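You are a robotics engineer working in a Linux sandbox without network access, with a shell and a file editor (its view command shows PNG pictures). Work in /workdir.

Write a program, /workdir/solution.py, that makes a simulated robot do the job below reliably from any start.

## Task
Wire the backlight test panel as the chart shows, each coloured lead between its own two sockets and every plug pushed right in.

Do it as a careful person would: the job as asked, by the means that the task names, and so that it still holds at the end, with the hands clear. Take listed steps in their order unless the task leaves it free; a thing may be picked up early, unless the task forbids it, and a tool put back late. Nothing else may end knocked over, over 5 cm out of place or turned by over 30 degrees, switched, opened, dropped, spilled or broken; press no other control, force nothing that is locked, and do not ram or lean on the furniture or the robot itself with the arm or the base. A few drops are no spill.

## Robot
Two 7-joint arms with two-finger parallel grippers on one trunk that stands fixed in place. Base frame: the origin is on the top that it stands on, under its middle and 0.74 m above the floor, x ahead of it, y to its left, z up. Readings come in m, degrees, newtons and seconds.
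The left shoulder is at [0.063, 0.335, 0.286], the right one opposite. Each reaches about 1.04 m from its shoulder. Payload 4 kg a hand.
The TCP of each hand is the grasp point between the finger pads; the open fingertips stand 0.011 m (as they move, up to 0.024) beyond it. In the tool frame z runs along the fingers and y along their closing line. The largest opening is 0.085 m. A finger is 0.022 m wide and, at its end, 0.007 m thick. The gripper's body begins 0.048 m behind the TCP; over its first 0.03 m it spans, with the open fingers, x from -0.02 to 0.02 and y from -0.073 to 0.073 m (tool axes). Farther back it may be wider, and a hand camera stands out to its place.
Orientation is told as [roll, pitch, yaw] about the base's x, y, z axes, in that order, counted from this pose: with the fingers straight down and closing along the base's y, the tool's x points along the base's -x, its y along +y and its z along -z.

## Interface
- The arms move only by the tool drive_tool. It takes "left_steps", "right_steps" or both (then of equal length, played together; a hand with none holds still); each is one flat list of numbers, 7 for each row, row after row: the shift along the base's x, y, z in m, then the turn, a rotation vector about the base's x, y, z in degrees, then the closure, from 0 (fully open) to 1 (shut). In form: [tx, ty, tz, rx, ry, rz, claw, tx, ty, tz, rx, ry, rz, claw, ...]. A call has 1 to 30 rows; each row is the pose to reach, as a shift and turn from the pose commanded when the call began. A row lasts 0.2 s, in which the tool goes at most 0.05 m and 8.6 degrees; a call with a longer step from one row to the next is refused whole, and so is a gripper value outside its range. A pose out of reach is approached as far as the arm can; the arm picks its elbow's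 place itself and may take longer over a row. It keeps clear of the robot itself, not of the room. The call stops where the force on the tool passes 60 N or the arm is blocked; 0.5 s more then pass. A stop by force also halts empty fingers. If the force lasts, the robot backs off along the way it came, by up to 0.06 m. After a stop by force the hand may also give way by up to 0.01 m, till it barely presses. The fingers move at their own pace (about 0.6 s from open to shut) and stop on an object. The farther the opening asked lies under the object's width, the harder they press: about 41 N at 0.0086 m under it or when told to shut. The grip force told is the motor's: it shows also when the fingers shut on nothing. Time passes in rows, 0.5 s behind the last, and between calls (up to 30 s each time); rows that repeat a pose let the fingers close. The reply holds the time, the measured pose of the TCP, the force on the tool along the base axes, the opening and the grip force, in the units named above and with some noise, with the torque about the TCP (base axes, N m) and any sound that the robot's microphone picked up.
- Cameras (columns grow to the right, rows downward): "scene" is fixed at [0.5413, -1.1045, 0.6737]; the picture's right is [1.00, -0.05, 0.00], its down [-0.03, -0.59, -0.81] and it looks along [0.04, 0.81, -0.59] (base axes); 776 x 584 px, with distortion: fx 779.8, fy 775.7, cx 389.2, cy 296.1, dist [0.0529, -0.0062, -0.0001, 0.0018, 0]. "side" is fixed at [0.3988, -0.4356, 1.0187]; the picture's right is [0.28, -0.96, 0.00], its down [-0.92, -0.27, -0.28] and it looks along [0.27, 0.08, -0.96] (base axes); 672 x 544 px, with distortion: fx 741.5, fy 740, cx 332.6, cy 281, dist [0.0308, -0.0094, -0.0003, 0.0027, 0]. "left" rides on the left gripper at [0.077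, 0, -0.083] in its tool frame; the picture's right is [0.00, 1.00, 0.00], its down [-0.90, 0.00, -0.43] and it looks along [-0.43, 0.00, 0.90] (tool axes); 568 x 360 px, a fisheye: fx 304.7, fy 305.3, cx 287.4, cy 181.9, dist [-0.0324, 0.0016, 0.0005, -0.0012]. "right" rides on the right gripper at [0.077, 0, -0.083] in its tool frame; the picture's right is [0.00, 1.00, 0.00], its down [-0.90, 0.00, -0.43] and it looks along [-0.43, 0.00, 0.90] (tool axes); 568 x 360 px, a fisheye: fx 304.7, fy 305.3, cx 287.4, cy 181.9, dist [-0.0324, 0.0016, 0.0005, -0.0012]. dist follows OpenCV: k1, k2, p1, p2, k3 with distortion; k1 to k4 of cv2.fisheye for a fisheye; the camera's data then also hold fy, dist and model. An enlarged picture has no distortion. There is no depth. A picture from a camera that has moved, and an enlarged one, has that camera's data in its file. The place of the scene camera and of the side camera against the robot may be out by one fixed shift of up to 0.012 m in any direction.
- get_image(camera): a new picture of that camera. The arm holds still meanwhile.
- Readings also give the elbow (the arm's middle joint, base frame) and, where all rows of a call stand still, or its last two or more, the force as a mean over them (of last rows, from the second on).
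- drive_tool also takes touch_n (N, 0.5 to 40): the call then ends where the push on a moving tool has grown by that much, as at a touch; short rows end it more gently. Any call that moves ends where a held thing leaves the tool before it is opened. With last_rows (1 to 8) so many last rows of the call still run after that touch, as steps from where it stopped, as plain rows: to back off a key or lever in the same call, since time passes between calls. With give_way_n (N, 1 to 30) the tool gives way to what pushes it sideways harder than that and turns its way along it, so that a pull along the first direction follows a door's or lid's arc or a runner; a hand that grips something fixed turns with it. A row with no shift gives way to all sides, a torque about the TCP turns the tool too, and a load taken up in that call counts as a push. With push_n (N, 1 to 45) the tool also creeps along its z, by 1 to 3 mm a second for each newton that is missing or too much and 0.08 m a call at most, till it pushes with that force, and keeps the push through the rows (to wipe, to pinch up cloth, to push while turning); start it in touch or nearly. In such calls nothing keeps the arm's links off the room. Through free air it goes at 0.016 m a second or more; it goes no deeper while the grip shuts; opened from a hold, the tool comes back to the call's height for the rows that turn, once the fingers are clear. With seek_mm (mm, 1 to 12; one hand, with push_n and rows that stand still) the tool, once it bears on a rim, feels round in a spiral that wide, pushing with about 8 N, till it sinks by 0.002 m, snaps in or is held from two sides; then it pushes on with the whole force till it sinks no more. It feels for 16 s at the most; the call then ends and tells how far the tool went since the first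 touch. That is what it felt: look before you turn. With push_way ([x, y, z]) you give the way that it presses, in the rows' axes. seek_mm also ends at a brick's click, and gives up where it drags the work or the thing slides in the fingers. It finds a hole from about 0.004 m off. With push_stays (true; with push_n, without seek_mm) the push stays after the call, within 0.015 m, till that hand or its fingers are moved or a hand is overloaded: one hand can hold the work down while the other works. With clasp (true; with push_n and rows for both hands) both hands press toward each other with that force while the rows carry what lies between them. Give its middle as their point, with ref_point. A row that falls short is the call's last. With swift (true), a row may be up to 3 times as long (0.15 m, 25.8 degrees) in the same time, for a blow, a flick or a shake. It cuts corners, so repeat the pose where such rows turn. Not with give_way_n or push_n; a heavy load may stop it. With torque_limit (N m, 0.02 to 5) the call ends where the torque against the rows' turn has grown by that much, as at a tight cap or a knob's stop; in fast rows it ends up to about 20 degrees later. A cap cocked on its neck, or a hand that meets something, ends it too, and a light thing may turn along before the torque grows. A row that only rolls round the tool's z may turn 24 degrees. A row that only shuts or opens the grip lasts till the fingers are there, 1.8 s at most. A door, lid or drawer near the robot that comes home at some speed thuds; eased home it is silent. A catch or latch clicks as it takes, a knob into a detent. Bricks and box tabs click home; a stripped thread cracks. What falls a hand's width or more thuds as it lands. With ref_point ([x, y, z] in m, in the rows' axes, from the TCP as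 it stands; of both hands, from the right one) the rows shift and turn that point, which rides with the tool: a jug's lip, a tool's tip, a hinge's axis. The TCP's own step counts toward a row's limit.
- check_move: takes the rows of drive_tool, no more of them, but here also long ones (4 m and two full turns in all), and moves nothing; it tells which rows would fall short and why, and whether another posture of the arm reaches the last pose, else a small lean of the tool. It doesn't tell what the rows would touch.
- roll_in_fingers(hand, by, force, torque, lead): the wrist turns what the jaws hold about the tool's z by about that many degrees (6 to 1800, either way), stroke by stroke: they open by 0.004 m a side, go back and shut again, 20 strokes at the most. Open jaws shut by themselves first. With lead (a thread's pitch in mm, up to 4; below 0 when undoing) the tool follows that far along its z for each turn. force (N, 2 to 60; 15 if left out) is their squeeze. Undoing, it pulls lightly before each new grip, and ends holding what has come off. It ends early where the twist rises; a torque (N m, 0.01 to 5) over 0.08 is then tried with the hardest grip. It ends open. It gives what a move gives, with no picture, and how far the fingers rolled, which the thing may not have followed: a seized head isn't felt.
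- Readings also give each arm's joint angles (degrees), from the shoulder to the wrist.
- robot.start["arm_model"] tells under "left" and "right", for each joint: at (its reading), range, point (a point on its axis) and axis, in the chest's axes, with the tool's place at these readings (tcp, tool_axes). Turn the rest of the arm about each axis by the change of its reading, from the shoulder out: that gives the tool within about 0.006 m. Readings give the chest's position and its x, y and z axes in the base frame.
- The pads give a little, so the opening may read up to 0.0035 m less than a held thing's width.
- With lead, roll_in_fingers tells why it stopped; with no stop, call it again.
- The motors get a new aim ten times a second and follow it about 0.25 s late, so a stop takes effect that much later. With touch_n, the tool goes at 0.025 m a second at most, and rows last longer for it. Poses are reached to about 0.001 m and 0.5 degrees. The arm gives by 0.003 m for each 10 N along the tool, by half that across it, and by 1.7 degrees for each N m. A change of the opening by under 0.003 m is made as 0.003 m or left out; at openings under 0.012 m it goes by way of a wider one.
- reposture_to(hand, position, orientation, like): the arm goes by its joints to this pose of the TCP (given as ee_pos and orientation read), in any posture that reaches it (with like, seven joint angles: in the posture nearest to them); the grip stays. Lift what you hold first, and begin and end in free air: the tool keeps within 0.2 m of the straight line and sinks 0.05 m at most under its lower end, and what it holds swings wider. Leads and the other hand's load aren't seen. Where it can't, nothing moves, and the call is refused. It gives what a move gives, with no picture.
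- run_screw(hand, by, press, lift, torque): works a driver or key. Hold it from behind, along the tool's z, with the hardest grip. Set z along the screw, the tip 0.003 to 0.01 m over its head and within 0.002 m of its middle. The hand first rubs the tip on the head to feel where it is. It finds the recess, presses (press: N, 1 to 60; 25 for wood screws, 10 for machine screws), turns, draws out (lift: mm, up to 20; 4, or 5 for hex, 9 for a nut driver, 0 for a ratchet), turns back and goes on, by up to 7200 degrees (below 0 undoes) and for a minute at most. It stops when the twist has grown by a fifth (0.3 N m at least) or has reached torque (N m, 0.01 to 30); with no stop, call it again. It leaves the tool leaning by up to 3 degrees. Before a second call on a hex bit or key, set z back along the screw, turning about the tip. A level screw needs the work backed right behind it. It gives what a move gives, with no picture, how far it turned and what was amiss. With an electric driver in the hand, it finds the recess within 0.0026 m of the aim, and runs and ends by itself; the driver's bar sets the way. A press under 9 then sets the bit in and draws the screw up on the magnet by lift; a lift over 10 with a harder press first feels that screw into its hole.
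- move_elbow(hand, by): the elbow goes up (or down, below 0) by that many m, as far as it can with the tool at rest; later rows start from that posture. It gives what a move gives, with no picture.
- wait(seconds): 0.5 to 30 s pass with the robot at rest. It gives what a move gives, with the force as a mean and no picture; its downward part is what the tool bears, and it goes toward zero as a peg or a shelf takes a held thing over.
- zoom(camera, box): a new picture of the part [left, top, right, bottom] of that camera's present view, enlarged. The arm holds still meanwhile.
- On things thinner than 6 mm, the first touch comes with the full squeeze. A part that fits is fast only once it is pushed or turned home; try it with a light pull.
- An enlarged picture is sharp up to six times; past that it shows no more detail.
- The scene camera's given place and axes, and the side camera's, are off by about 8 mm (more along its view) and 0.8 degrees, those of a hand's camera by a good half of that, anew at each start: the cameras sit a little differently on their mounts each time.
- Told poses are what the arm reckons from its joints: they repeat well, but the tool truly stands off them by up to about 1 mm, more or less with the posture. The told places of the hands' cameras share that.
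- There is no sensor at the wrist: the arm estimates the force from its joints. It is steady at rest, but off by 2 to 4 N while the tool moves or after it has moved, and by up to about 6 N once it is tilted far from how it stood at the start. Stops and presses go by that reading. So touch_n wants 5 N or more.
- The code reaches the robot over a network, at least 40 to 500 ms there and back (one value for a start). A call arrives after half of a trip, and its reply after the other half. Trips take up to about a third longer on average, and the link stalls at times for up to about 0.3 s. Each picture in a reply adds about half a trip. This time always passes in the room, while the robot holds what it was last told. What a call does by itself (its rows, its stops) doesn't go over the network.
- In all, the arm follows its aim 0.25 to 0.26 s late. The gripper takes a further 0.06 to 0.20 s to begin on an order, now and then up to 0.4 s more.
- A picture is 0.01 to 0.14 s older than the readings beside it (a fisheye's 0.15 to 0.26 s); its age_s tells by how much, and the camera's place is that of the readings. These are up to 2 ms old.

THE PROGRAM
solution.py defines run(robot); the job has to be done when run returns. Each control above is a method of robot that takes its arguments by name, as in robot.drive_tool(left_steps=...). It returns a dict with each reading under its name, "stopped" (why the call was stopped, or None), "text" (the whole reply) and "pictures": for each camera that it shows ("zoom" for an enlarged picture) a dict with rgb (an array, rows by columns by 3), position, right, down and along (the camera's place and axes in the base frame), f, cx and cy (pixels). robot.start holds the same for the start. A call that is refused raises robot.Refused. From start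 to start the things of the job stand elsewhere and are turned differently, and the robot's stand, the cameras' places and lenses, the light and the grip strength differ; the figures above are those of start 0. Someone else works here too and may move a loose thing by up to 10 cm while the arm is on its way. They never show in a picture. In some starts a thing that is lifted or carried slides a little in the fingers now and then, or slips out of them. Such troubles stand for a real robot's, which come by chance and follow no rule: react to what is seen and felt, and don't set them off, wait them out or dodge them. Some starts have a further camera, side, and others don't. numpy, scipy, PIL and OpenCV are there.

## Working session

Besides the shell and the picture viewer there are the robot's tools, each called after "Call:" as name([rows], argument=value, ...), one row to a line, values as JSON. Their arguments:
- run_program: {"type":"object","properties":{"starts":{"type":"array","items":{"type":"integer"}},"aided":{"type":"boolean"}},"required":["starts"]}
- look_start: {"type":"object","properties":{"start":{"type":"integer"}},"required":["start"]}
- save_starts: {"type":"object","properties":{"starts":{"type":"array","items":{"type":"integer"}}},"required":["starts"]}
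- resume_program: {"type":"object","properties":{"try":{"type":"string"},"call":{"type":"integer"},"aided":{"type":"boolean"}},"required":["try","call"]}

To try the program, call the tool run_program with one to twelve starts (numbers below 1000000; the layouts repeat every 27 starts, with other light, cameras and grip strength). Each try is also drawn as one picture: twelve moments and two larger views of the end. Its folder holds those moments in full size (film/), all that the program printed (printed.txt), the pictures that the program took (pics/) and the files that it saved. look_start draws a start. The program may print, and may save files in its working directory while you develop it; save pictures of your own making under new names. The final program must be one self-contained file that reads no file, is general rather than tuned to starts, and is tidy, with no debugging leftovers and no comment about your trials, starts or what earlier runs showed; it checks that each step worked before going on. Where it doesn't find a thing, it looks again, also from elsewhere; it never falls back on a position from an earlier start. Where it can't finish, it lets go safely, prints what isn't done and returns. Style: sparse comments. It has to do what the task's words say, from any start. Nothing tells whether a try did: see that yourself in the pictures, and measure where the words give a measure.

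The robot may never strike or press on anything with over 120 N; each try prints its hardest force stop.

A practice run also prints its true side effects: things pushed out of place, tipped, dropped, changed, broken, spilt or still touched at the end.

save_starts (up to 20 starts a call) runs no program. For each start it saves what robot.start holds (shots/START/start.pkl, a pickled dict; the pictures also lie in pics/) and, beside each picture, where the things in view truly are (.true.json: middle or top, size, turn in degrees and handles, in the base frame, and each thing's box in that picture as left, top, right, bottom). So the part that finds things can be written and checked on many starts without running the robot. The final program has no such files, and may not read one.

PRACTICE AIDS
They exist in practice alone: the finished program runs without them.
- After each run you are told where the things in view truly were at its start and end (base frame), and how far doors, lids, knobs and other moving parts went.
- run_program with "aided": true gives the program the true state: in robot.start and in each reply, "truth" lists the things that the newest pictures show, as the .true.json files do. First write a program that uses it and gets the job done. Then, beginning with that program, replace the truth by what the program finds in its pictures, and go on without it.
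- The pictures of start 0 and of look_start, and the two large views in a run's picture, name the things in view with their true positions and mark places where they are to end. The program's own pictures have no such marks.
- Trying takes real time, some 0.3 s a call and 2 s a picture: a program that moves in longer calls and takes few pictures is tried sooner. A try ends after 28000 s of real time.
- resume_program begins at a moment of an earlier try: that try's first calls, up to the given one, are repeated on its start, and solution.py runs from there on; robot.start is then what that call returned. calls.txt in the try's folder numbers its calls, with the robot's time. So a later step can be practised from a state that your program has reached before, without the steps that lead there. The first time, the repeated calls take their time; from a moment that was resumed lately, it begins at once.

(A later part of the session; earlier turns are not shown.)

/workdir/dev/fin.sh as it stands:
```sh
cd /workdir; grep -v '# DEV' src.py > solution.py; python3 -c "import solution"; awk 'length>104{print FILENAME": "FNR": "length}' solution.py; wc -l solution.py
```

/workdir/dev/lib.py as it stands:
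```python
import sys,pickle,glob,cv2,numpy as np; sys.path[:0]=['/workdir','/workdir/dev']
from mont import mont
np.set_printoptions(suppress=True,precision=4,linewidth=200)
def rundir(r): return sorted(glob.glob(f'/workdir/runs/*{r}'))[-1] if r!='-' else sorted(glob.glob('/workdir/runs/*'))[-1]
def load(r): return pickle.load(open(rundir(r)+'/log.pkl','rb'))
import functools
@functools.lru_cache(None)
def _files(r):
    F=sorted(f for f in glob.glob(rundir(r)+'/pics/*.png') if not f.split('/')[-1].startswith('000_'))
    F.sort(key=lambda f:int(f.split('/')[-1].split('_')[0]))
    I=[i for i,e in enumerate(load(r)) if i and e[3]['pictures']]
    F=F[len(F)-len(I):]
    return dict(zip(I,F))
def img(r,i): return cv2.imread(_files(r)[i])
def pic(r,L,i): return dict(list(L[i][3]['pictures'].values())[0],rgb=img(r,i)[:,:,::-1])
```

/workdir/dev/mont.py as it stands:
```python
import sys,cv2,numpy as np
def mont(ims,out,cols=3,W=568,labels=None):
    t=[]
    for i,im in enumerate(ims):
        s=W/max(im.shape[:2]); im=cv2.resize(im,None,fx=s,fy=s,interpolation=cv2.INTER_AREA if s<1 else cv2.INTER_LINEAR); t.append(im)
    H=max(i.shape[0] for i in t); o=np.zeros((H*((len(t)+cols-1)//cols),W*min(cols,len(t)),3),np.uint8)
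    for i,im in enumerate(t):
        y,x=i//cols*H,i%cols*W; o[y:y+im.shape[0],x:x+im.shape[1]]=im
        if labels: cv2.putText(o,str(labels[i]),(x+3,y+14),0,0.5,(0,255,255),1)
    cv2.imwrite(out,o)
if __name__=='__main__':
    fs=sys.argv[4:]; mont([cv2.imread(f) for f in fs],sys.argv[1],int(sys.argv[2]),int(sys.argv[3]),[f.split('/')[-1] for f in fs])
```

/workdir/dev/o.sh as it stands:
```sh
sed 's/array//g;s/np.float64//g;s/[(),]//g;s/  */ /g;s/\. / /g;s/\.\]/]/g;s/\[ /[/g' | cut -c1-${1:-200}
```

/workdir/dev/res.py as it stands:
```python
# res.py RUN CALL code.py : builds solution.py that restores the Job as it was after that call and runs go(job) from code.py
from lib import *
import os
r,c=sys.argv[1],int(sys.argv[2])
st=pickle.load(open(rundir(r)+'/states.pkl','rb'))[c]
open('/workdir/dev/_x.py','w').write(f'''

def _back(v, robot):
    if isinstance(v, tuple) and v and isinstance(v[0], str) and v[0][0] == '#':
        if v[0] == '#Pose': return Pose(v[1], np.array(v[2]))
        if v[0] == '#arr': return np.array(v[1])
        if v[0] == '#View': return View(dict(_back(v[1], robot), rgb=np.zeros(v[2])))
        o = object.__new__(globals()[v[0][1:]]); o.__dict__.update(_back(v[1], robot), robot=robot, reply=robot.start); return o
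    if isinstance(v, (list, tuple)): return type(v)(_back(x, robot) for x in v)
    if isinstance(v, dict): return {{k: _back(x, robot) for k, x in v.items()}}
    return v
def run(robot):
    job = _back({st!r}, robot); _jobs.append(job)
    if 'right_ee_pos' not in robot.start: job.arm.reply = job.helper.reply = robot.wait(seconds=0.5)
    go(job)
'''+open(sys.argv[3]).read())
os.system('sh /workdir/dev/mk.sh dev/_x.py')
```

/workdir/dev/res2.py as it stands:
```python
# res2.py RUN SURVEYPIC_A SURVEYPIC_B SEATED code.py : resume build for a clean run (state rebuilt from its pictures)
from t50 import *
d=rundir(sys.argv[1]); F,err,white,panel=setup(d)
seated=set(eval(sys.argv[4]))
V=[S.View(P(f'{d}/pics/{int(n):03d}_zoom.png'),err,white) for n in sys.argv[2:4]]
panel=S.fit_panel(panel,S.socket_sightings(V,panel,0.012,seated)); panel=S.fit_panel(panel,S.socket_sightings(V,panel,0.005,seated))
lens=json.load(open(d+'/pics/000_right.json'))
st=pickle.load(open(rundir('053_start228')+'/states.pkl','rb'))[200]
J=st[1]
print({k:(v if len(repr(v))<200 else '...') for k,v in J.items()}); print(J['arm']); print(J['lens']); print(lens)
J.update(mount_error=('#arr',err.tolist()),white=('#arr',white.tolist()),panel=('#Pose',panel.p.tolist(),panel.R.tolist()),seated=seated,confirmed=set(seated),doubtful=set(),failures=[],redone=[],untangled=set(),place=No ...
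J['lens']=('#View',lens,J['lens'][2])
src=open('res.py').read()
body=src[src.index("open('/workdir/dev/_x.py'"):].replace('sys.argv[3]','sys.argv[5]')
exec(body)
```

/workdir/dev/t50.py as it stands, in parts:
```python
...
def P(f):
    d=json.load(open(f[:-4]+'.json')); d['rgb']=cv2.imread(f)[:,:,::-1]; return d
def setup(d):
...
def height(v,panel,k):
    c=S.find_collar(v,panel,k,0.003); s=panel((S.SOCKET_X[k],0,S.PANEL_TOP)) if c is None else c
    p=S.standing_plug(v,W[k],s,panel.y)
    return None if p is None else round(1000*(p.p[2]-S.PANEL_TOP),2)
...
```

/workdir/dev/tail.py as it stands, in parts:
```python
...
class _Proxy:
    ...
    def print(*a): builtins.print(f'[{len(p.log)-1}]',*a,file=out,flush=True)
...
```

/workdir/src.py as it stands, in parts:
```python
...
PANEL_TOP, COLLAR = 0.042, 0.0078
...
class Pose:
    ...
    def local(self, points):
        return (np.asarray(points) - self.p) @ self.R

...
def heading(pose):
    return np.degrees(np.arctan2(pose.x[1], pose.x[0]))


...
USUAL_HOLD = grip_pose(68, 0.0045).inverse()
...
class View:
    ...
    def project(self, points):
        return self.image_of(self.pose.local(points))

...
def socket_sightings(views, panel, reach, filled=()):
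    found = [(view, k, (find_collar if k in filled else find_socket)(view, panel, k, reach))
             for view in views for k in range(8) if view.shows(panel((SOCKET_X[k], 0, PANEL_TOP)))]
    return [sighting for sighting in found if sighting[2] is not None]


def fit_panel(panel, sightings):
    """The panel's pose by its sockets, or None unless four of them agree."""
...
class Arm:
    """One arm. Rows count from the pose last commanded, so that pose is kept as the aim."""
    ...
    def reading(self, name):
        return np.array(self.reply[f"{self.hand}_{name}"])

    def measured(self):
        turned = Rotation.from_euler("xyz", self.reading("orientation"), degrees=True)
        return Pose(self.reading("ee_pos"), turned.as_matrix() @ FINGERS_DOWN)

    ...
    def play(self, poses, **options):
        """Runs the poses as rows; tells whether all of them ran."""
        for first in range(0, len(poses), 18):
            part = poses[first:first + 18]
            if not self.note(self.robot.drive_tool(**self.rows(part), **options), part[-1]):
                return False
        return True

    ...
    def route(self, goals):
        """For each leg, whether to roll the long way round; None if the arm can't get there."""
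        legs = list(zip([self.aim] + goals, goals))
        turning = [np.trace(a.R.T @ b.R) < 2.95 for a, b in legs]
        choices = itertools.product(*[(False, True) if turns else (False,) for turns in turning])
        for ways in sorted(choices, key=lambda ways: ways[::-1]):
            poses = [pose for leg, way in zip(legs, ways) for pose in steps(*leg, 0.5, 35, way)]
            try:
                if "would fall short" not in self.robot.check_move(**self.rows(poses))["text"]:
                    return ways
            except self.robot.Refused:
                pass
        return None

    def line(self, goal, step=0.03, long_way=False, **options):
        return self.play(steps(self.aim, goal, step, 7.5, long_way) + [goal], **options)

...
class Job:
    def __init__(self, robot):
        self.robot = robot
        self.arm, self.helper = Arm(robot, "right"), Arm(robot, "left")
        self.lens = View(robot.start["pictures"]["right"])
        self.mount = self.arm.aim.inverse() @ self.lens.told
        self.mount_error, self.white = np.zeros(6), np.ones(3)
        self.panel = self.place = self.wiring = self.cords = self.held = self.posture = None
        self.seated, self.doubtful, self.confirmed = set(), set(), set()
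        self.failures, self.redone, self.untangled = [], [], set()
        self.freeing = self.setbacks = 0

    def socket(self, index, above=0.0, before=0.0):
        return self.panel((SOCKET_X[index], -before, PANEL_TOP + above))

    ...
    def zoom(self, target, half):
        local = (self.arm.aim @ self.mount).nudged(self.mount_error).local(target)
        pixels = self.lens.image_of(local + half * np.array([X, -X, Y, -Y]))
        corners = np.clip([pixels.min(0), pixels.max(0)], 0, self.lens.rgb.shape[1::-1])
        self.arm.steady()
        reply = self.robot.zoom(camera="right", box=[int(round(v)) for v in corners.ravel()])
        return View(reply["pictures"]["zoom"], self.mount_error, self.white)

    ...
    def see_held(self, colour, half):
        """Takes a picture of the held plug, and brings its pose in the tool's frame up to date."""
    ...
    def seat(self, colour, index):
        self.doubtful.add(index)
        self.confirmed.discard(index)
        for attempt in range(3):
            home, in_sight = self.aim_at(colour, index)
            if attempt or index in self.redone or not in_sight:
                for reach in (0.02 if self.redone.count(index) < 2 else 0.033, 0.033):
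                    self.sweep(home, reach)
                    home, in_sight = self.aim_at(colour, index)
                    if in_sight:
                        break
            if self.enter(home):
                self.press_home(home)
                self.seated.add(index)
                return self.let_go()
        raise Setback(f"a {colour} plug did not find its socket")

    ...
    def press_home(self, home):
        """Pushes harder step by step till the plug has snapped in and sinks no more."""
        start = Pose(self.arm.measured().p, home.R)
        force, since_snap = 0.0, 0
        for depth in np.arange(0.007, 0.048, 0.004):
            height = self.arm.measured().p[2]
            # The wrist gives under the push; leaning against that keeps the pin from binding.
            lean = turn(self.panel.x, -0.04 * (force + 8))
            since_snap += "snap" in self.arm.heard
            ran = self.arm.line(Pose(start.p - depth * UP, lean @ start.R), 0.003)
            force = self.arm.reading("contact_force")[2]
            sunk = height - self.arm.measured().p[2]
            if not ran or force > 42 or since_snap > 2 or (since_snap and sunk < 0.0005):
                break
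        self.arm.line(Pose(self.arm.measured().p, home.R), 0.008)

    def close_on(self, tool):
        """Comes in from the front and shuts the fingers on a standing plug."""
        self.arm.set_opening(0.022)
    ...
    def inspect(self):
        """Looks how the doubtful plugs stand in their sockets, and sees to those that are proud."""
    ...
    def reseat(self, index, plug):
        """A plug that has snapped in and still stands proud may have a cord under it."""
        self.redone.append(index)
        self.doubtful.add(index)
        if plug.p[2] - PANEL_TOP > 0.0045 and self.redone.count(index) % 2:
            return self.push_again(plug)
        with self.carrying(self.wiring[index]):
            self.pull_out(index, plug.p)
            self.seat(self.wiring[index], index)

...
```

```bash
cd /workdir/dev; python3 t50.py '058_*'; cat > t52.py <<'E'
# t52.py RUN : every inspection picture of a clean run with heights
from t50 import *
d=rundir(sys.argv[1]); F,err,white,panel=setup(d)
for f in F[8:]:
    j=json.load(open(f[:-4]+'.json')); e=panel.local(j['position'])
    n=os.path.basename(f)[:3]
    if 0.21<e[2]<0.28 and j['f']>900:
        v=S.View(P(f),err,white)
        ds=[np.linalg.norm(v.project(panel((x,0,0.06)))-284) for x in S.MODULE_X]; m=int(np.argmin(ds))
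        if ds[m]<90: print(n,e.round(3),m,[height(v,cur,k) for k in (2*m,2*m+1)])
    elif e[2]>0.43 and 'zoom' in f:
        v=S.View(P(f),err,white)
        if 'prev' in dir() and int(n)==prev[0]+1:
            V=[prev[1],v]; base=cur if 'cur' in dir() else panel
            p=S.fit_panel(base,S.socket_sightings(V,base,0.008))
            if p is not None: cur=p; print(n,'survey',(1000*panel.local(p.p)).round(1),round(S.heading(p)-S.heading(panel),2))
        prev=(int(n),v)
E
python3 t52.py 058_start267 | sed 's/np.float64//g'
```

```text
058_start246 [[-0.27], [-0.19], [-0.52], [-0.31], [0.02], [-0.27], [-0.04], [-0.24]]
058_start253 [[0.14], [-0.25], [-0.47], [-0.39], [0.45], [-0.2], [-0.08], [-0.2]]
058_start256 [[0.12], [-0.09], [-0.29], [-0.21], [0.07], [-0.15], [0.01], [-0.25]]
058_start266 [[0.16], [-0.39], [-0.4], [-0.45], [-0.0], [-0.29], [-0.1], [-0.25]]
058_start267 [[-0.12], [-0.43], [-0.35], [-0.24], [0.14], [-0.31], [-0.08], [-0.22]]
058_start271 [[0.0], [-0.3], [0.61, 0.76], [-0.36, -0.3], [0.06], [-0.17], [-0.15], [-0.28]]
051 survey [0.6 0.  0. ] 0.09
126 survey [ 1.4 -1.8  0. ] -0.49
132 survey [ 1.3 -2.   0. ] -0.49
174 [-0.02  -0.182  0.23 ] 1 [None, (-0.29)]
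179 survey [ 1.2 -2.3  0. ] -0.49
228 [ 0.18  -0.185  0.23 ] 3 [(3.4), None]
232 [ 0.24  -0.164  0.25 ] 3 [(3.44), None]
236 [ 0.101 -0.154  0.27 ] 3 [(3.89), None]
253 survey [ 1.5 -1.9  0. ] -0.44
257 [ 0.18  -0.184  0.229] 3 [None, None]
261 [ 0.241 -0.164  0.249] 3 [None, None]
266 [ 0.101 -0.153  0.269] 3 [None, None]
271 survey [ 1.6 -2.1  0. ] -0.44
320 [ 0.181 -0.185  0.23 ] 3 [(-0.12), None]
325 survey [ 1.6 -2.1  0. ] -0.44
364 [ 0.18  -0.185  0.229] 3 [(-0.16), (-0.05)]
369 survey [ 1.7 -1.9  0. ] -0.44
408 [ 0.08  -0.183  0.229] 2 [(-0.16), None]
413 survey [ 1.5 -1.9  0. ] -0.44
453 [-0.119 -0.182  0.23 ] 0 [(-0.06), None]
497 [-0.02  -0.183  0.23 ] 1 [(-0.37), (-0.28)]
543 [ 0.081 -0.184  0.23 ] 2 [(0.06), (-0.3)]
611 [-0.121 -0.181  0.23 ] 0 [(-0.03), (-0.38)]
620 [-0.121 -0.182  0.23 ] 0 [(-0.13), (-0.42)]
625 [-0.021 -0.183  0.23 ] 1 [(-0.37), (-0.25)]
629 [ 0.08  -0.183  0.23 ] 2 [(-0.08), (-0.38)]
633 [ 0.179 -0.184  0.23 ] 3 [(-0.05), (-0.27)]
```

View /workdir/runs/058_start267/film.png

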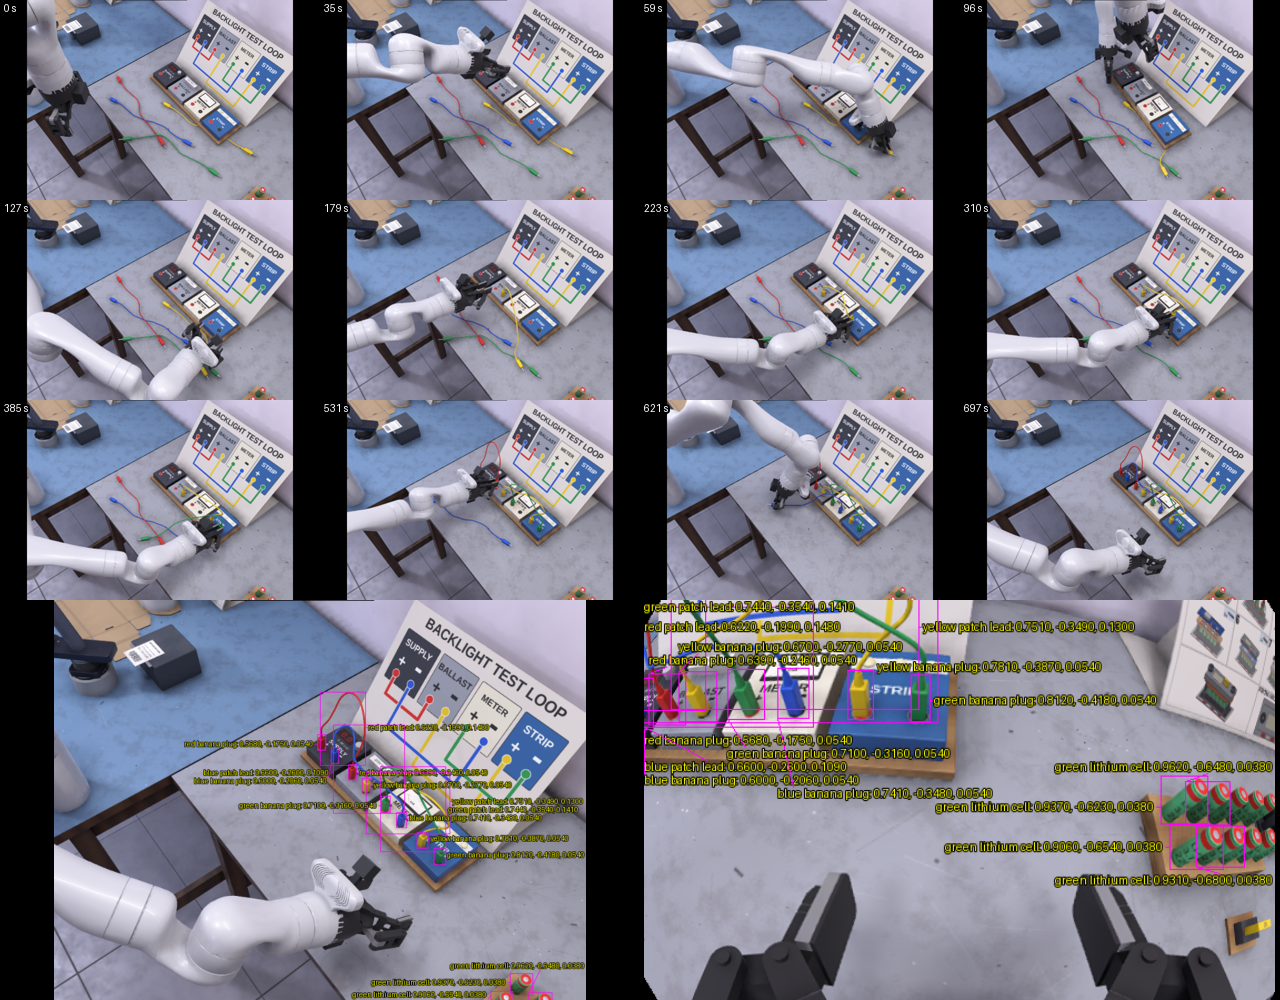

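```bash
cd /workdir/dev && python3 t52.py 058_start271 | sed 's/np.float64//g' | grep -v survey; cd ../runs; A=058_start267/pics; B=$(ls 058_start271/pics/*.png | tail -4 | head -2); ls $A | grep png | awk '$0>"200" && $0<"260"' | tr '\n' ' '; python3 ../dev/mont.py ../out/a.jpg 3 430 $A/228_zoom.png $A/232_zoom.png $A/253_zoom.png $A/257_zoom.png $B
```

```text
173 [ 0.187 -0.18   0.23 ] 3 [(-0.08), None]
220 [-0.013 -0.186  0.23 ] 1 [None, (-0.58)]
265 [-0.013 -0.187  0.23 ] 1 [(-0.46), (-0.43)]
311 [-0.113 -0.19   0.23 ] 0 [(0.04), None]
355 [-0.112 -0.19   0.23 ] 0 [(-0.23), (-0.38)]
426 [ 0.087 -0.183  0.23 ] 2 [None, (-0.12)]
473 [ 0.188 -0.18   0.23 ] 3 [(-0.06), (-0.4)]
517 [ 0.087 -0.184  0.229] 2 [(0.11), (-0.19)]
526 [-0.113 -0.189  0.23 ] 0 [(0.01), (-0.28)]
530 [-0.013 -0.186  0.23 ] 1 [(0.54), (-0.33)]
534 [ 0.046 -0.164  0.25 ] 1 [(0.48), (-0.29)]
538 [ 0.087 -0.183  0.23 ] 2 [(0.07), (-0.14)]
543 [ 0.186 -0.18   0.23 ] 3 [(0.09), (-0.24)]
202_zoom.png 205_zoom.png 228_zoom.png 232_zoom.png 236_zoom.png 252_zoom.png 253_zoom.png 257_zoom.png 
```

View /workdir/out/a.jpg

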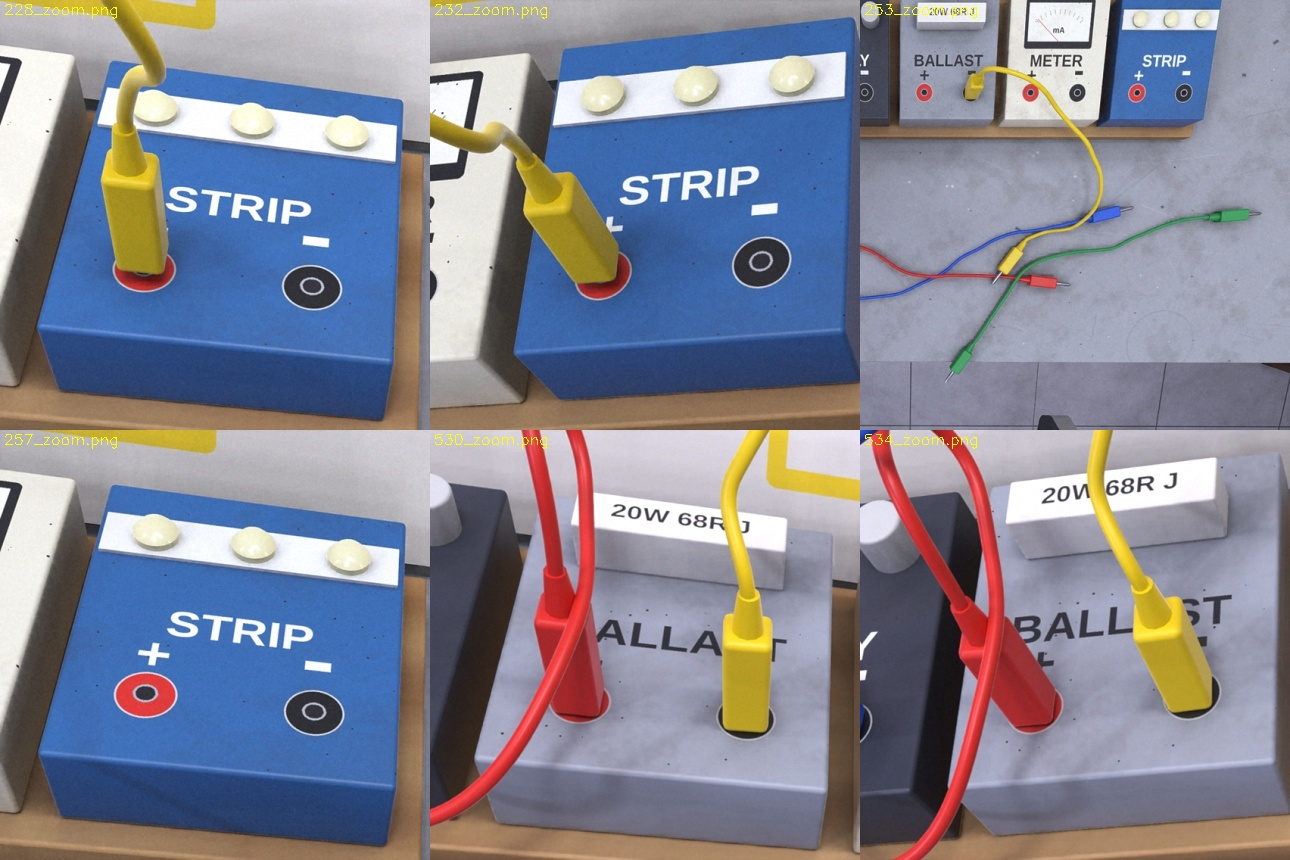

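```bash
cd /workdir/dev; sed -n '168,232p' ../runs/058_start267/calls.txt | sed 's/drive_tool/d/; s/check_move/c/' | tr '\n' ';'
```

```text
168 202.4 s d;169 207.5 s d;170 207.6 s c;171 211.8 s d;172 212.8 s wait;173 212.9 s zoom;174 214.9 s d;175 216.0 s wait;176 216.1 s zoom;177 217.3 s d;178 219.7 s d;179 220.8 s d;180 222.0 s d;181 223.2 s d;182 224.3 s d;183 225.5 s d;184 226.6 s d;185 227.8 s d;186 229.0 s d;187 230.1 s d;188 231.3 s d;189 232.5 s d;190 234.2 s d;191 235.6 s d;192 237.3 s d;193 238.9 s d;194 239.0 s c;195 240.3 s d;196 241.4 s wait;197 241.4 s zoom;198 241.7 s c;199 243.1 s d;200 244.2 s wait;201 244.2 s zoom;202 244.7 s c;203 246.3 s d;204 247.3 s wait;205 247.4 s zoom;206 248.0 s c;207 249.5 s d;208 250.9 s d;209 252.7 s d;210 254.2 s d;211 257.0 s d;212 259.3 s d;213 261.1 s d;214 262.9 s d;215 264.4 s d;216 264.5 s c;217 266.9 s d;218 267.9 s wait;219 268.0 s zoom;220 268.1 s zoom;221 268.5 s c;222 271.3 s d;223 272.4 s wait;224 272.4 s zoom;225 272.7 s c;226 274.1 s d;227 275.1 s wait;228 275.2 s zoom;229 275.6 s c;230 277.2 s d;231 278.3 s wait;232 278.3 s zoom;
```

```bash
cd /workdir/dev && cat > p2.py <<'E'
def go(job):
    arm=job.arm
    arm.closure=1; arm.aim=arm.measured(); arm.heard=''; arm.still=False
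    job.held=USUAL_HOLD
    job.see_held('yellow',0.03)
    print('held',job.held.p,job.held.z,USUAL_HOLD.p,USUAL_HOLD.z)
    _note=Arm.note
    def note(self,reply,goal):
        r=_note(self,reply,goal)
        print(job.robot.log[-1][1][-30:],'F',job.panel.R.T@self.reading('contact_force'),'p',(1000*job.panel.local(self.measured().p)).round(1),'open',self.reading('opening'),self.reading('grasp_force'),reply.get('heard',''),reply['stopped'])
        return r
    Arm.note=note
    _lg=Job.let_go
    def lg(self):
        self.zoom(self.socket(6,0.012),0.035); _lg(self)
    Job.let_go=lg
    job.seat('yellow',6)
    job.inspect()
E
python3 res2.py 058_start267 178 179 '[3]' p2.py >/dev/null
```

```text
(no output)
```

Call:
resume_program(try="058_start267", call=176, aided=true)

```text
start 267: the program ran to its end; ended at 298 s after 66 calls; force stops 0; side effects: none; picture: runs/059_start267/film.png
truly, at the start (base frame, m): red patch lead middle [0.501, -0.333, 0.004]; red banana plug middle [0.388, -0.195, 0.006], turned -165.0 degrees; red banana plug middle [0.611, -0.474, 0.006], turned 80.0 degrees; yellow patch lead middle [0.765, -0.389, 0.003]; yellow banana plug middle [0.607, -0.305, 0.006], turned -179.0 degrees; yellow banana plug middle [0.923, -0.472, 0.006], turned 154.0 degrees; green patch lead middle [0.644, -0.487, 0.005]; green banana plug middle [0.477, -0.476, 0.006], turned 45.0 degrees; green banana plug middle [0.802, -0.565, 0.006], turned -145.0 degrees; blue patch lead middle [0.547, -0.386, 0.003]; blue banana plug middle [0.387, -0.307, 0.006], turned 168.0 degrees; blue banana plug middle [0.707, -0.465, 0.006], turned 165.0 degrees
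truly, at the end (base frame, m): red patch lead middle [0.501, -0.333, 0.004]; red banana plug middle [0.388, -0.195, 0.006], turned -165.0 degrees; red banana plug middle [0.611, -0.474, 0.006], turned 73.0 degrees; yellow patch lead middle [0.732, -0.358, 0.133]; yellow banana plug middle [0.67, -0.277, 0.054], turned 45.0 degrees; yellow banana plug middle [0.78, -0.387, 0.054], turned 136.0 degrees; green patch lead middle [0.648, -0.484, 0.006]; green banana plug middle [0.477, -0.476, 0.006], turned 45.0 degrees; green banana plug middle [0.804, -0.564, 0.006], turned -155.0 degrees; blue patch lead middle [0.547, -0.386, 0.003]; blue banana plug middle [0.387, -0.307, 0.006], turned 168.0 degrees; blue banana plug middle [0.707, -0.465, 0.006], turned 165.0 degrees; backlight test panel middle [0.711, -0.275, 0.028], turned -45.0 degrees; green lithium cell middle [0.906, -0.654, 0.038], turned -70.0 degrees; green lithium cell middle [0.937, -0.623, 0.038], turned -33.0 degrees; wiring chart middle [0.837, -0.153, 0.133], turned -45.0 degrees
```

```bash
cd /workdir/dev && cut -c1-170 ../runs/059_start267/out.txt | sed 's/  */ /g'; python3 - <<'E'
from lib import *
L=load('059_start267'); I=[i for i,e in enumerate(L) if i and e[3]['pictures']]; print(I)
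ims=[cv2.imread('/workdir/runs/058_start267/pics/%s_zoom.png'%n) for n in (202,)]+[img('059_start267',i) for i in I[1:6]]
mont(ims,'/workdir/out/a.jpg',3,430,['202']+I[1:6])
E
```

```text
[2] held 0.94 [-5.3 -1.1 -2.7] [ 1.3 -3.6 11. ] 0.0124
[2] held [-0.0107 0.0011 0.0337] [-0.9023 0.028 0.4301] [-0.0153 0. 0.0298] [-0.9272 0. 0.3746]
[3] go/seat/aim_at/line F [ 0.0699 -2.6163 0.7 ] p [127.7 -22.4 95.3] open 0.0124 31.8 None
[5] held 1.0 [-0.2 -0.8 0.1] [ 1.1 -0. 5. ] 0.0124
[5] hole [-0.5 -0. 0. ]
[6] go/seat/enter/line F [ 1.2725 -0.8489 1.6 ] p [126.4 -25.7 86. ] open 0.0124 31.6 None
[7] go/seat/enter/line F [-0.6373 -3.0404 8.8 ] p [127.3 -25.8 75.8] open 0.0124 31.7 None
[7] enter [0.4 0.2 9.6] 
[7] enter [0.4 0.2 9.6] 
[8] go/seat/press_home/line F [-1.6983 -3.9593 11.8 ] p [127.4 -26. 75.3] open 0.0124 31.6 None
[9] go/seat/press_home/line F [-2.6887 -5.656 15.9 ] p [127.7 -26.1 75.3] open 0.0124 31.9 None
[10] go/seat/press_home/line F [-3.0428 -7.1408 20.5 ] p [127.9 -26. 74.2] open 0.0119 32.4 None
[11] go/seat/press_home/line F [-3.1842 -7.2822 23.3 ] p [128.5 -26.2 72. ] open 0.0119 31.6 None
[12] go/seat/press_home/line F [-2.4064 -7.3532 24. ] p [128.6 -25.5 69.4] open 0.0119 31.9 None
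[13] go/seat/press_home/line F [-1.4867 -5.7271 24.5 ] p [128.5 -25.3 65.7] open 0.0119 31.3 None
[14] go/seat/press_home/line F [-2.1937 -5.5855 26.8 ] p [128.3 -25. 63.1] open 0.0119 31.6 None
[15] go/seat/press_home/line F [-3.3255 -6.7165 30.2 ] p [128.4 -25. 62.1] open 0.0119 32.0 None
[16] go/seat/press_home/line F [-4.9523 -8.3423 35.9 ] p [128.2 -25. 62. ] open 0.0119 31.6 None
[17] go/seat/press_home/line F [-6.3669 -9.6147 41.3 ] p [128.3 -25.1 62. ] open 0.0119 32.1 None
[18] go/seat/press_home/line F [ -7.4987 -10.8871 46.7 ] p [128.4 -25. 62. ] open 0.0119 31.5 None
[19] go/seat/press_home/line F [ 1.4845 -1.344 2.7 ] p [128.2 -24.8 62.3] open 0.0119 31.8 None
[22] go/seat/lg/let_go/grip F [ 1.9087 -1.6269 2.1 ] p [128.3 -25. 62.5] open 0.0219 0.4 None
[23] go/seat/lg/let_go/line F [ 1.6968 -0.7076 0.8 ] p [128.2 -70.3 83.8] open 0.0219 0.1 None
[24] go/seat/lg/let_go/line F [ 0.848 -1.5559 0.4 ] p [127.9 -97.2 177. ] open 0.0219 0.1 None
[26] go/inspect/look/move/line F [ 0.1412 -0.8486 1.6 ] p [ 195.7 -159.2 120.7] open 0.0219 0.0 None
[28] insp 6 [np.float64(3.8)]
[30] go/inspect/look/move/line F [ 0.8483 -0.8488 0.6 ] p [ 223.7 -155.7 138.5] open 0.0219 0.0 None
[32] insp 6 [np.float64(3.8), np.float64(3.8)]
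[34] go/inspect/look/move/line F [ 1.2726 -0.7075 0.2 ] p [ 93.3 -150.6 158. ] open 0.0219 0.0 None
[36] insp 6 [np.float64(3.8), np.float64(3.8), np.float64(4.2)]
[38] at/pull_out/close_on/move/line F [-0.3543 -2.3333 0.8 ] p [128.6 -97. 151.2] open 0.0219 0.0 None
[39] /reseat/pull_out/close_on/line F [ 1.2013 -2.6167 2.6 ] p [128.1 -59. 86.1] open 0.0219 0.1 None
[40] /reseat/pull_out/close_on/line F [ 1.1309 -1.4146 1.3 ] p [128. -22.2 71.4] open 0.0219 0.1 None
[41] /reseat/pull_out/close_on/grip F [ 0.7774 -1.4852 1.6 ] p [128. -22.3 71.6] open 0.0119 31.5 None
[42] o/inspect/reseat/pull_out/line F [-0.0714 -2.3334 -0.9 ] p [128. -22.5 99.2] open 0.0119 31.8 None
[42] pull [-1.7 -1.6 -0.9] 0.0119 
[43] nspect/reseat/seat/aim_at/line F [ 0.9188 -1.4852 1.1 ] p [128.3 -18.9 96.3] open 0.0119 32.0 None
[45] held 1.0 [-1.3 0.3 -0.3] [ 0.1 -0.5 -1. ] 0.0119
[45] hole [-0.7 -0.5 0. ]
[46] go/inspect/reseat/seat/sweep F [ 1.4136 -1.8389 1.7 ] p [124.6 -23.5 84.7] open 0.0119 32.1 None
[47] go/inspect/reseat/seat/sweep F [0.4952 0.6362 1.5 ] p [127.9 -43.6 84.7] open 0.0119 32.2 None
[48] go/inspect/reseat/seat/sweep F [ 2.7573 -1.4858 0.4 ] p [128.5 -24. 93.4] open 0.0119 32.1 None
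[49] nspect/reseat/seat/aim_at/line F [ 0.9894 -1.6974 -0.2 ] p [128.5 -19.7 96.3] open 0.0119 31.7 None
[51] held 0.95 [-0.2 0.3 0.3] [ 0. 0.2 -1.2] 0.0119
[51] hole [-0.5 -0.2 0. ]
[52] inspect/reseat/seat/enter/line F [ 0.1409 -1.5557 2. ] p [127.9 -23.4 86.8] open 0.0119 32.1 None
[53] inspect/reseat/seat/enter/line F [-0.213 -2.7577 10.3 ] p [127.8 -23.5 78.1] open 0.0119 31.7 None
[53] enter [-0. 0. 10.7] 
[53] enter [-0. 0. 10.7] 
[54] ct/reseat/seat/press_home/line F [ 0.0702 -1.7678 9.4 ] p [127.7 -23. 75. ] open 0.0119 31.9 None
[55] ct/reseat/seat/press_home/line F [-0.7787 -2.8989 11.5 ] p [127.9 -22.6 73.9] open 0.0119 31.7 None
[56] ct/reseat/seat/press_home/line F [-1.6276 -4.1714 15.3 ] p [127.9 -22.8 72.9] open 0.0119 32.0 None
[57] ct/reseat/seat/press_home/line F [-3.0421 -5.1609 19.7 ] p [128. -22.9 72.3] open 0.0119 31.9 None
[58] ct/reseat/seat/press_home/line F [-3.325 -5.3023 20.8 ] p [127.8 -23.1 68.6] open 0.0119 31.9 snap None
[59] ct/reseat/seat/press_home/line F [-4.386 -6.3626 23.8 ] p [127.9 -23.1 67.6] open 0.0119 32.0 None
[60] ct/reseat/seat/press_home/line F [-4.8108 -8.0595 29. ] p [127.7 -23.1 67.6] open 0.0119 31.6 None
[61] ct/reseat/seat/press_home/line F [ 1.1308 -1.9802 3.1 ] p [127.5 -22.9 67.7] open 0.0119 31.9 None
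[64] ect/reseat/seat/lg/let_go/grip F [ 0.7771 -2.3337 2.1 ] p [128.2 -23.5 67.8] open 0.0219 0.0 None
[65] ect/reseat/seat/lg/let_go/line F [-0.283 -0.5656 -0.2 ] p [128.3 -69.4 86.8] open 0.0219 0.1 None
[66] ect/reseat/seat/lg/let_go/line F [ 0.7776 -0.6366 1. ] p [128. -97.1 178.4] open 0.0219 0.0 None
[2, 5, 21, 28, 32, 36, 45, 51, 63]
```

View /workdir/out/a.jpg

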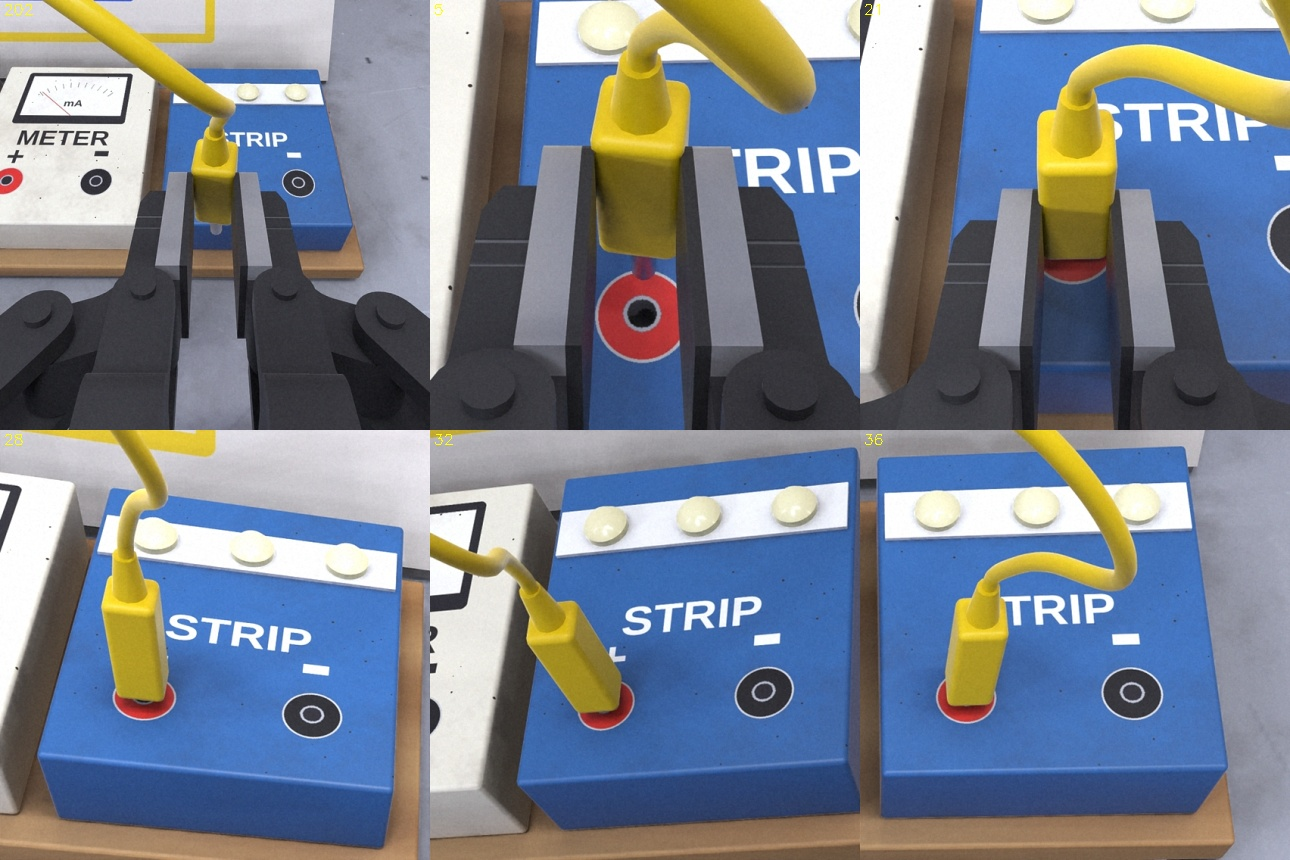

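```bash
cd /workdir; python3 - <<'E'
s=open('src.py').read()
def rep(o,n):
    global s
    assert s.count(o)==1,o; s=s.replace(o,n)
rep('''        """Pushes harder step by step till the plug has snapped in and sinks no more."""
''','''        """Pushes harder step by step till the plug has snapped in and sinks no more.

        Tells whether it snapped in before the fingers slid down it.
        """
''')
rep('''            sunk = height - self.arm.measured().p[2]
            if not ran or force > 42 or since_snap > 2 or (since_snap and sunk < 0.0005):
                break
        self.arm.line(Pose(self.arm.measured().p, home.R), 0.008)
''','''            sunk = height - self.arm.measured().p[2]
            slid = self.arm.measured().p[2] < home.p[2] - 0.003
            if not ran or slid or force > 42 or since_snap > 2 or (since_snap and sunk < 0.0005):
                break
        self.arm.line(Pose(self.arm.measured().p, home.R), 0.008)
        return "snap" in self.arm.heard and not slid
''')
rep('''                self.press_home(home)
''','''                if not self.press_home(home):
                    self.unpressed.add(index)
''')
rep('''        if plug.p[2] - PANEL_TOP > 0.0045 and self.redone.count(index) % 2:
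''','''        if index in self.unpressed:
            self.unpressed.remove(index)
''')
rep('''        self.seated, self.doubtful, self.confirmed = set(), set(), set()
''','''        self.seated, self.doubtful, self.confirmed, self.unpressed = set(), set(), set(), set()
''')
open('src.py','w').write(s)
E
cd dev; sed -i 's/    arm=job.arm/    arm=job.arm; job.unpressed=set()/' p2.py; python3 res2.py 058_start267 178 179 '[3]' p2.py >/dev/null; grep -l push_again ../runs/*/log.pkl
```

```text
../runs/026_start37/log.pkl
../runs/026_start40/log.pkl
../runs/026_start41/log.pkl
../runs/033_start144/log.pkl
../runs/053_start219/log.pkl
```

Call:
resume_program(try="058_start267", call=176, aided=false)

```text
start 267: the program ran to its end; ended at 270 s after 51 calls; force stops 0; side effects: none; picture: runs/060_start267/film.png
truly, at the start (base frame, m): red patch lead middle [0.501, -0.333, 0.004]; red banana plug middle [0.388, -0.195, 0.006], turned -165.0 degrees; red banana plug middle [0.611, -0.474, 0.006], turned 80.0 degrees; yellow patch lead middle [0.765, -0.389, 0.003]; yellow banana plug middle [0.607, -0.305, 0.006], turned -179.0 degrees; yellow banana plug middle [0.923, -0.472, 0.006], turned 154.0 degrees; green patch lead middle [0.644, -0.487, 0.005]; green banana plug middle [0.477, -0.476, 0.006], turned 45.0 degrees; green banana plug middle [0.802, -0.565, 0.006], turned -145.0 degrees; blue patch lead middle [0.547, -0.386, 0.003]; blue banana plug middle [0.387, -0.307, 0.006], turned 168.0 degrees; blue banana plug middle [0.707, -0.465, 0.006], turned 165.0 degrees
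truly, at the end (base frame, m): red patch lead middle [0.501, -0.333, 0.004]; red banana plug middle [0.388, -0.195, 0.006], turned -165.0 degrees; red banana plug middle [0.611, -0.474, 0.006], turned 73.0 degrees; yellow patch lead middle [0.732, -0.358, 0.132]; yellow banana plug middle [0.67, -0.277, 0.054], turned 45.0 degrees; yellow banana plug middle [0.781, -0.387, 0.054], turned 136.0 degrees; green patch lead middle [0.648, -0.484, 0.006]; green banana plug middle [0.477, -0.476, 0.006], turned 45.0 degrees; green banana plug middle [0.804, -0.564, 0.006], turned -155.0 degrees; blue patch lead middle [0.547, -0.386, 0.003]; blue banana plug middle [0.387, -0.307, 0.006], turned 168.0 degrees; blue banana plug middle [0.707, -0.465, 0.006], turned 165.0 degrees; backlight test panel middle [0.711, -0.275, 0.028], turned -45.0 degrees; green lithium cell middle [0.906, -0.654, 0.038], turned -70.0 degrees; green lithium cell middle [0.937, -0.623, 0.038], turned -33.0 degrees; wiring chart middle [0.837, -0.153, 0.133], turned -45.0 degrees
```

```bash
cd /workdir/dev && cut -c1-170 ../runs/060_start267/out.txt | sed 's/  */ /g' | tail -n +10
```

```text
[8] go/seat/press_home/line F [-0.9203 -3.3231 11.2 ] p [127.7 -25.7 75.4] open 0.0119 31.5 None
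[9] go/seat/press_home/line F [-1.84 -4.9492 16.2 ] p [128. -25.7 75.4] open 0.0119 32.0 None
[10] go/seat/press_home/line F [-2.6181 -6.0096 20.6 ] p [128. -26. 74.4] open 0.0119 32.4 None
[11] go/seat/press_home/line F [-2.9719 -6.6459 23.3 ] p [128.5 -26.4 72.9] open 0.0119 31.5 None
[12] go/seat/press_home/line F [-1.982 -6.7876 24.1 ] p [128.4 -25.9 69.5] open 0.0119 31.8 None
[13] go/seat/press_home/line F [-3.1132 -6.2216 24.4 ] p [128.4 -25.3 65.9] open 0.0119 32.1 None
[14] go/seat/press_home/line F [-1.9106 -4.5956 25.8 ] p [128.3 -25.4 62.4] open 0.0119 31.8 None
[15] go/seat/press_home/line F [ 1.5553 -1.1318 3.6 ] p [128.2 -25.3 62.5] open 0.0119 31.9 None
[18] go/seat/lg/let_go/grip F [ 1.7672 -1.9097 2.9 ] p [128.5 -25.5 62.7] open 0.0219 0.1 None
[19] go/seat/lg/let_go/line F [ 0.141 -1.2728 0.6 ] p [128.4 -70.4 84.4] open 0.0219 0.1 None
[20] go/seat/lg/let_go/line F [ 1.9791 -2.5462 0.2 ] p [128.3 -97.8 177.6] open 0.0219 0.0 None
[22] go/inspect/look/move/line F [ 0.3533 -0.9193 1.5 ] p [ 196.2 -159. 120.4] open 0.0219 0.1 None
[24] insp 6 [np.float64(2.3)]
[26] go/inspect/look/move/line F [ 0.919 -0.7781 1.1 ] p [ 224.2 -155.7 138.4] open 0.0219 0.1 None
[28] insp 6 [np.float64(2.3), np.float64(2.5)]
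[30] go/inspect/look/move/line F [ 1.3433 -0.6368 0.9 ] p [ 93.1 -150.3 157.5] open 0.0219 0.1 None
[32] insp 6 [np.float64(2.3), np.float64(2.5), np.float64(3.0)]
[34] /push_again/close_on/move/line F [-0.1425 -3.5355 0.1 ] p [129.4 -90.4 175.9] open 0.0219 0.1 None
[35] eseat/push_again/close_on/line F [ 1.3428 -2.1924 1.8 ] p [128.7 -53.6 110.5] open 0.0219 0.0 None
[36] eseat/push_again/close_on/line F [-0.0009 -2.8284 1.1 ] p [128.7 -16.1 95.8] open 0.0219 0.0 None
[37] eseat/push_again/close_on/grip F [-1.1322 -2.5452 1.5 ] p [128.3 -16.1 95.7] open 0.0073 32.2 None
[38] eat/push_again/press_home/line F [-2.9714 -5.0903 11. ] p [128.4 -16.1 95.6] open 0.0073 31.8 None
[39] eat/push_again/press_home/line F [-3.2544 -5.5144 16.3 ] p [128.5 -16.1 95.7] open 0.0073 31.8 None
[40] eat/push_again/press_home/line F [-4.1033 -6.6455 21.5 ] p [128.6 -16.1 95.6] open 0.0073 31.6 None
[41] eat/push_again/press_home/line F [-4.8107 -7.6353 26.7 ] p [128.7 -15.8 95.4] open 0.0073 31.7 None
[42] eat/push_again/press_home/line F [-5.7302 -8.5542 31.8 ] p [128.7 -15.8 95.3] open 0.0073 31.8 None
[43] eat/push_again/press_home/line F [-6.2253 -9.0491 36.1 ] p [128.8 -16.3 93.8] open 0.0076 31.6 None
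[44] eat/push_again/press_home/line F [-6.9324 -9.0488 37.4 ] p [128.2 -16.1 91.2] open 0.0076 31.4 snap None
[45] eat/push_again/press_home/line F [-7.8519 -9.8264 41.5 ] p [128.2 -16.3 91. ] open 0.0076 32.1 None
[46] eat/push_again/press_home/line F [-0.4953 -0.9191 2.2 ] p [128.2 -16.3 91.1] open 0.0076 31.9 None
[49] seat/push_again/lg/let_go/grip F [ 0.9191 -0.4953 0.9 ] p [128.2 -16.4 91.1] open 0.0224 0.0 None
[50] seat/push_again/lg/let_go/line F [ 0.2118 -0.9193 -0.2 ] p [128.7 -62.5 109.7] open 0.0224 0.0 None
[51] seat/push_again/lg/let_go/line F [ 1.4136 -2.1218 1. ] p [128.2 -90.3 201.2] open 0.0224 0.0 None
```

```bash
cd /workdir && cp src.py dev/src_v12.py && cat > solution.py <<'E'
def run(robot):
    print([l for l in robot.start["text"].splitlines() if not l.startswith(("left", "chest"))])
    robot.get_image(camera="right")
E
```

```text
(no output)
```

Call:
resume_program(try="058_start267", call=211, aided=false)

```text
start 267: the program ran to its end; ended at 257 s after 1 calls; force stops 0; side effects: tl yellow lead b is still touched; picture: runs/061_start267/film.png
truly, at the start (base frame, m): red patch lead middle [0.501, -0.333, 0.004]; red banana plug middle [0.388, -0.195, 0.006], turned -165.0 degrees; red banana plug middle [0.611, -0.474, 0.006], turned 80.0 degrees; yellow patch lead middle [0.765, -0.389, 0.003]; yellow banana plug middle [0.607, -0.305, 0.006], turned -179.0 degrees; yellow banana plug middle [0.923, -0.472, 0.006], turned 154.0 degrees; green patch lead middle [0.644, -0.487, 0.005]; green banana plug middle [0.477, -0.476, 0.006], turned 45.0 degrees; green banana plug middle [0.802, -0.565, 0.006], turned -145.0 degrees; blue patch lead middle [0.547, -0.386, 0.003]; blue banana plug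 middle [0.387, -0.307, 0.006], turned 168.0 degrees; blue banana plug middle [0.707, -0.465, 0.006], turned 165.0 degrees
truly, at the end (base frame, m): red patch lead middle [0.501, -0.333, 0.004]; red banana plug middle [0.388, -0.195, 0.006], turned -165.0 degrees; red banana plug middle [0.611, -0.474, 0.006], turned 73.0 degrees; yellow patch lead middle [0.726, -0.351, 0.153]; yellow banana plug middle [0.668, -0.274, 0.065], turned 45.0 degrees; yellow banana plug middle [0.778, -0.384, 0.08], turned 137.0 degrees; green patch lead middle [0.648, -0.484, 0.006]; green banana plug middle [0.477, -0.476, 0.006], turned 45.0 degrees; green banana plug middle [0.804, -0.564, 0.006], turned -155.0 degrees; blue patch lead middle [0.547, -0.386, 0.003]; blue banana plug middle [0.387, -0.307, 0.006], turned 168.0 degrees; blue banana plug middle [0.707, -0.465, 0.006], turned 165.0 degrees; backlight test panel middle [0.71, -0.273, 0.042], turned -45.0 degrees; wiring chart middle [0.837, -0.153, 0.133], turned -45.0 degrees; green lithium cell middle [0.937, -0.623, 0.038], turned -33.0 degrees; green lithium cell middle [0.906, -0.654, 0.038], turned -70.0 degrees
['t: 257.0', 'right_ee_pos: [0.7623, -0.4, 0.0934]', 'right_orientation: [1.8, 67.6, -132.6]', 'right_contact_force: [-2.3, 1.0, -18.9]', 'right_ft_torque: [-0.61, -0.11, 0.22]', 'right_opening: 0.0124', 'right_grasp_force: 32.6', 'right_joint angles: [-57.7, 87.3, -68.9, 76.2, 2.7, 27.1, 90.7]', 'right_elbow: [0.276, -0.6901, 0.3109]', "right joints allow a turn about the tool's z of: [310.0, -120.0]"]
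```

```bash
cd /workdir && sh dev/fin.sh
```

```text
1389 solution.py
```

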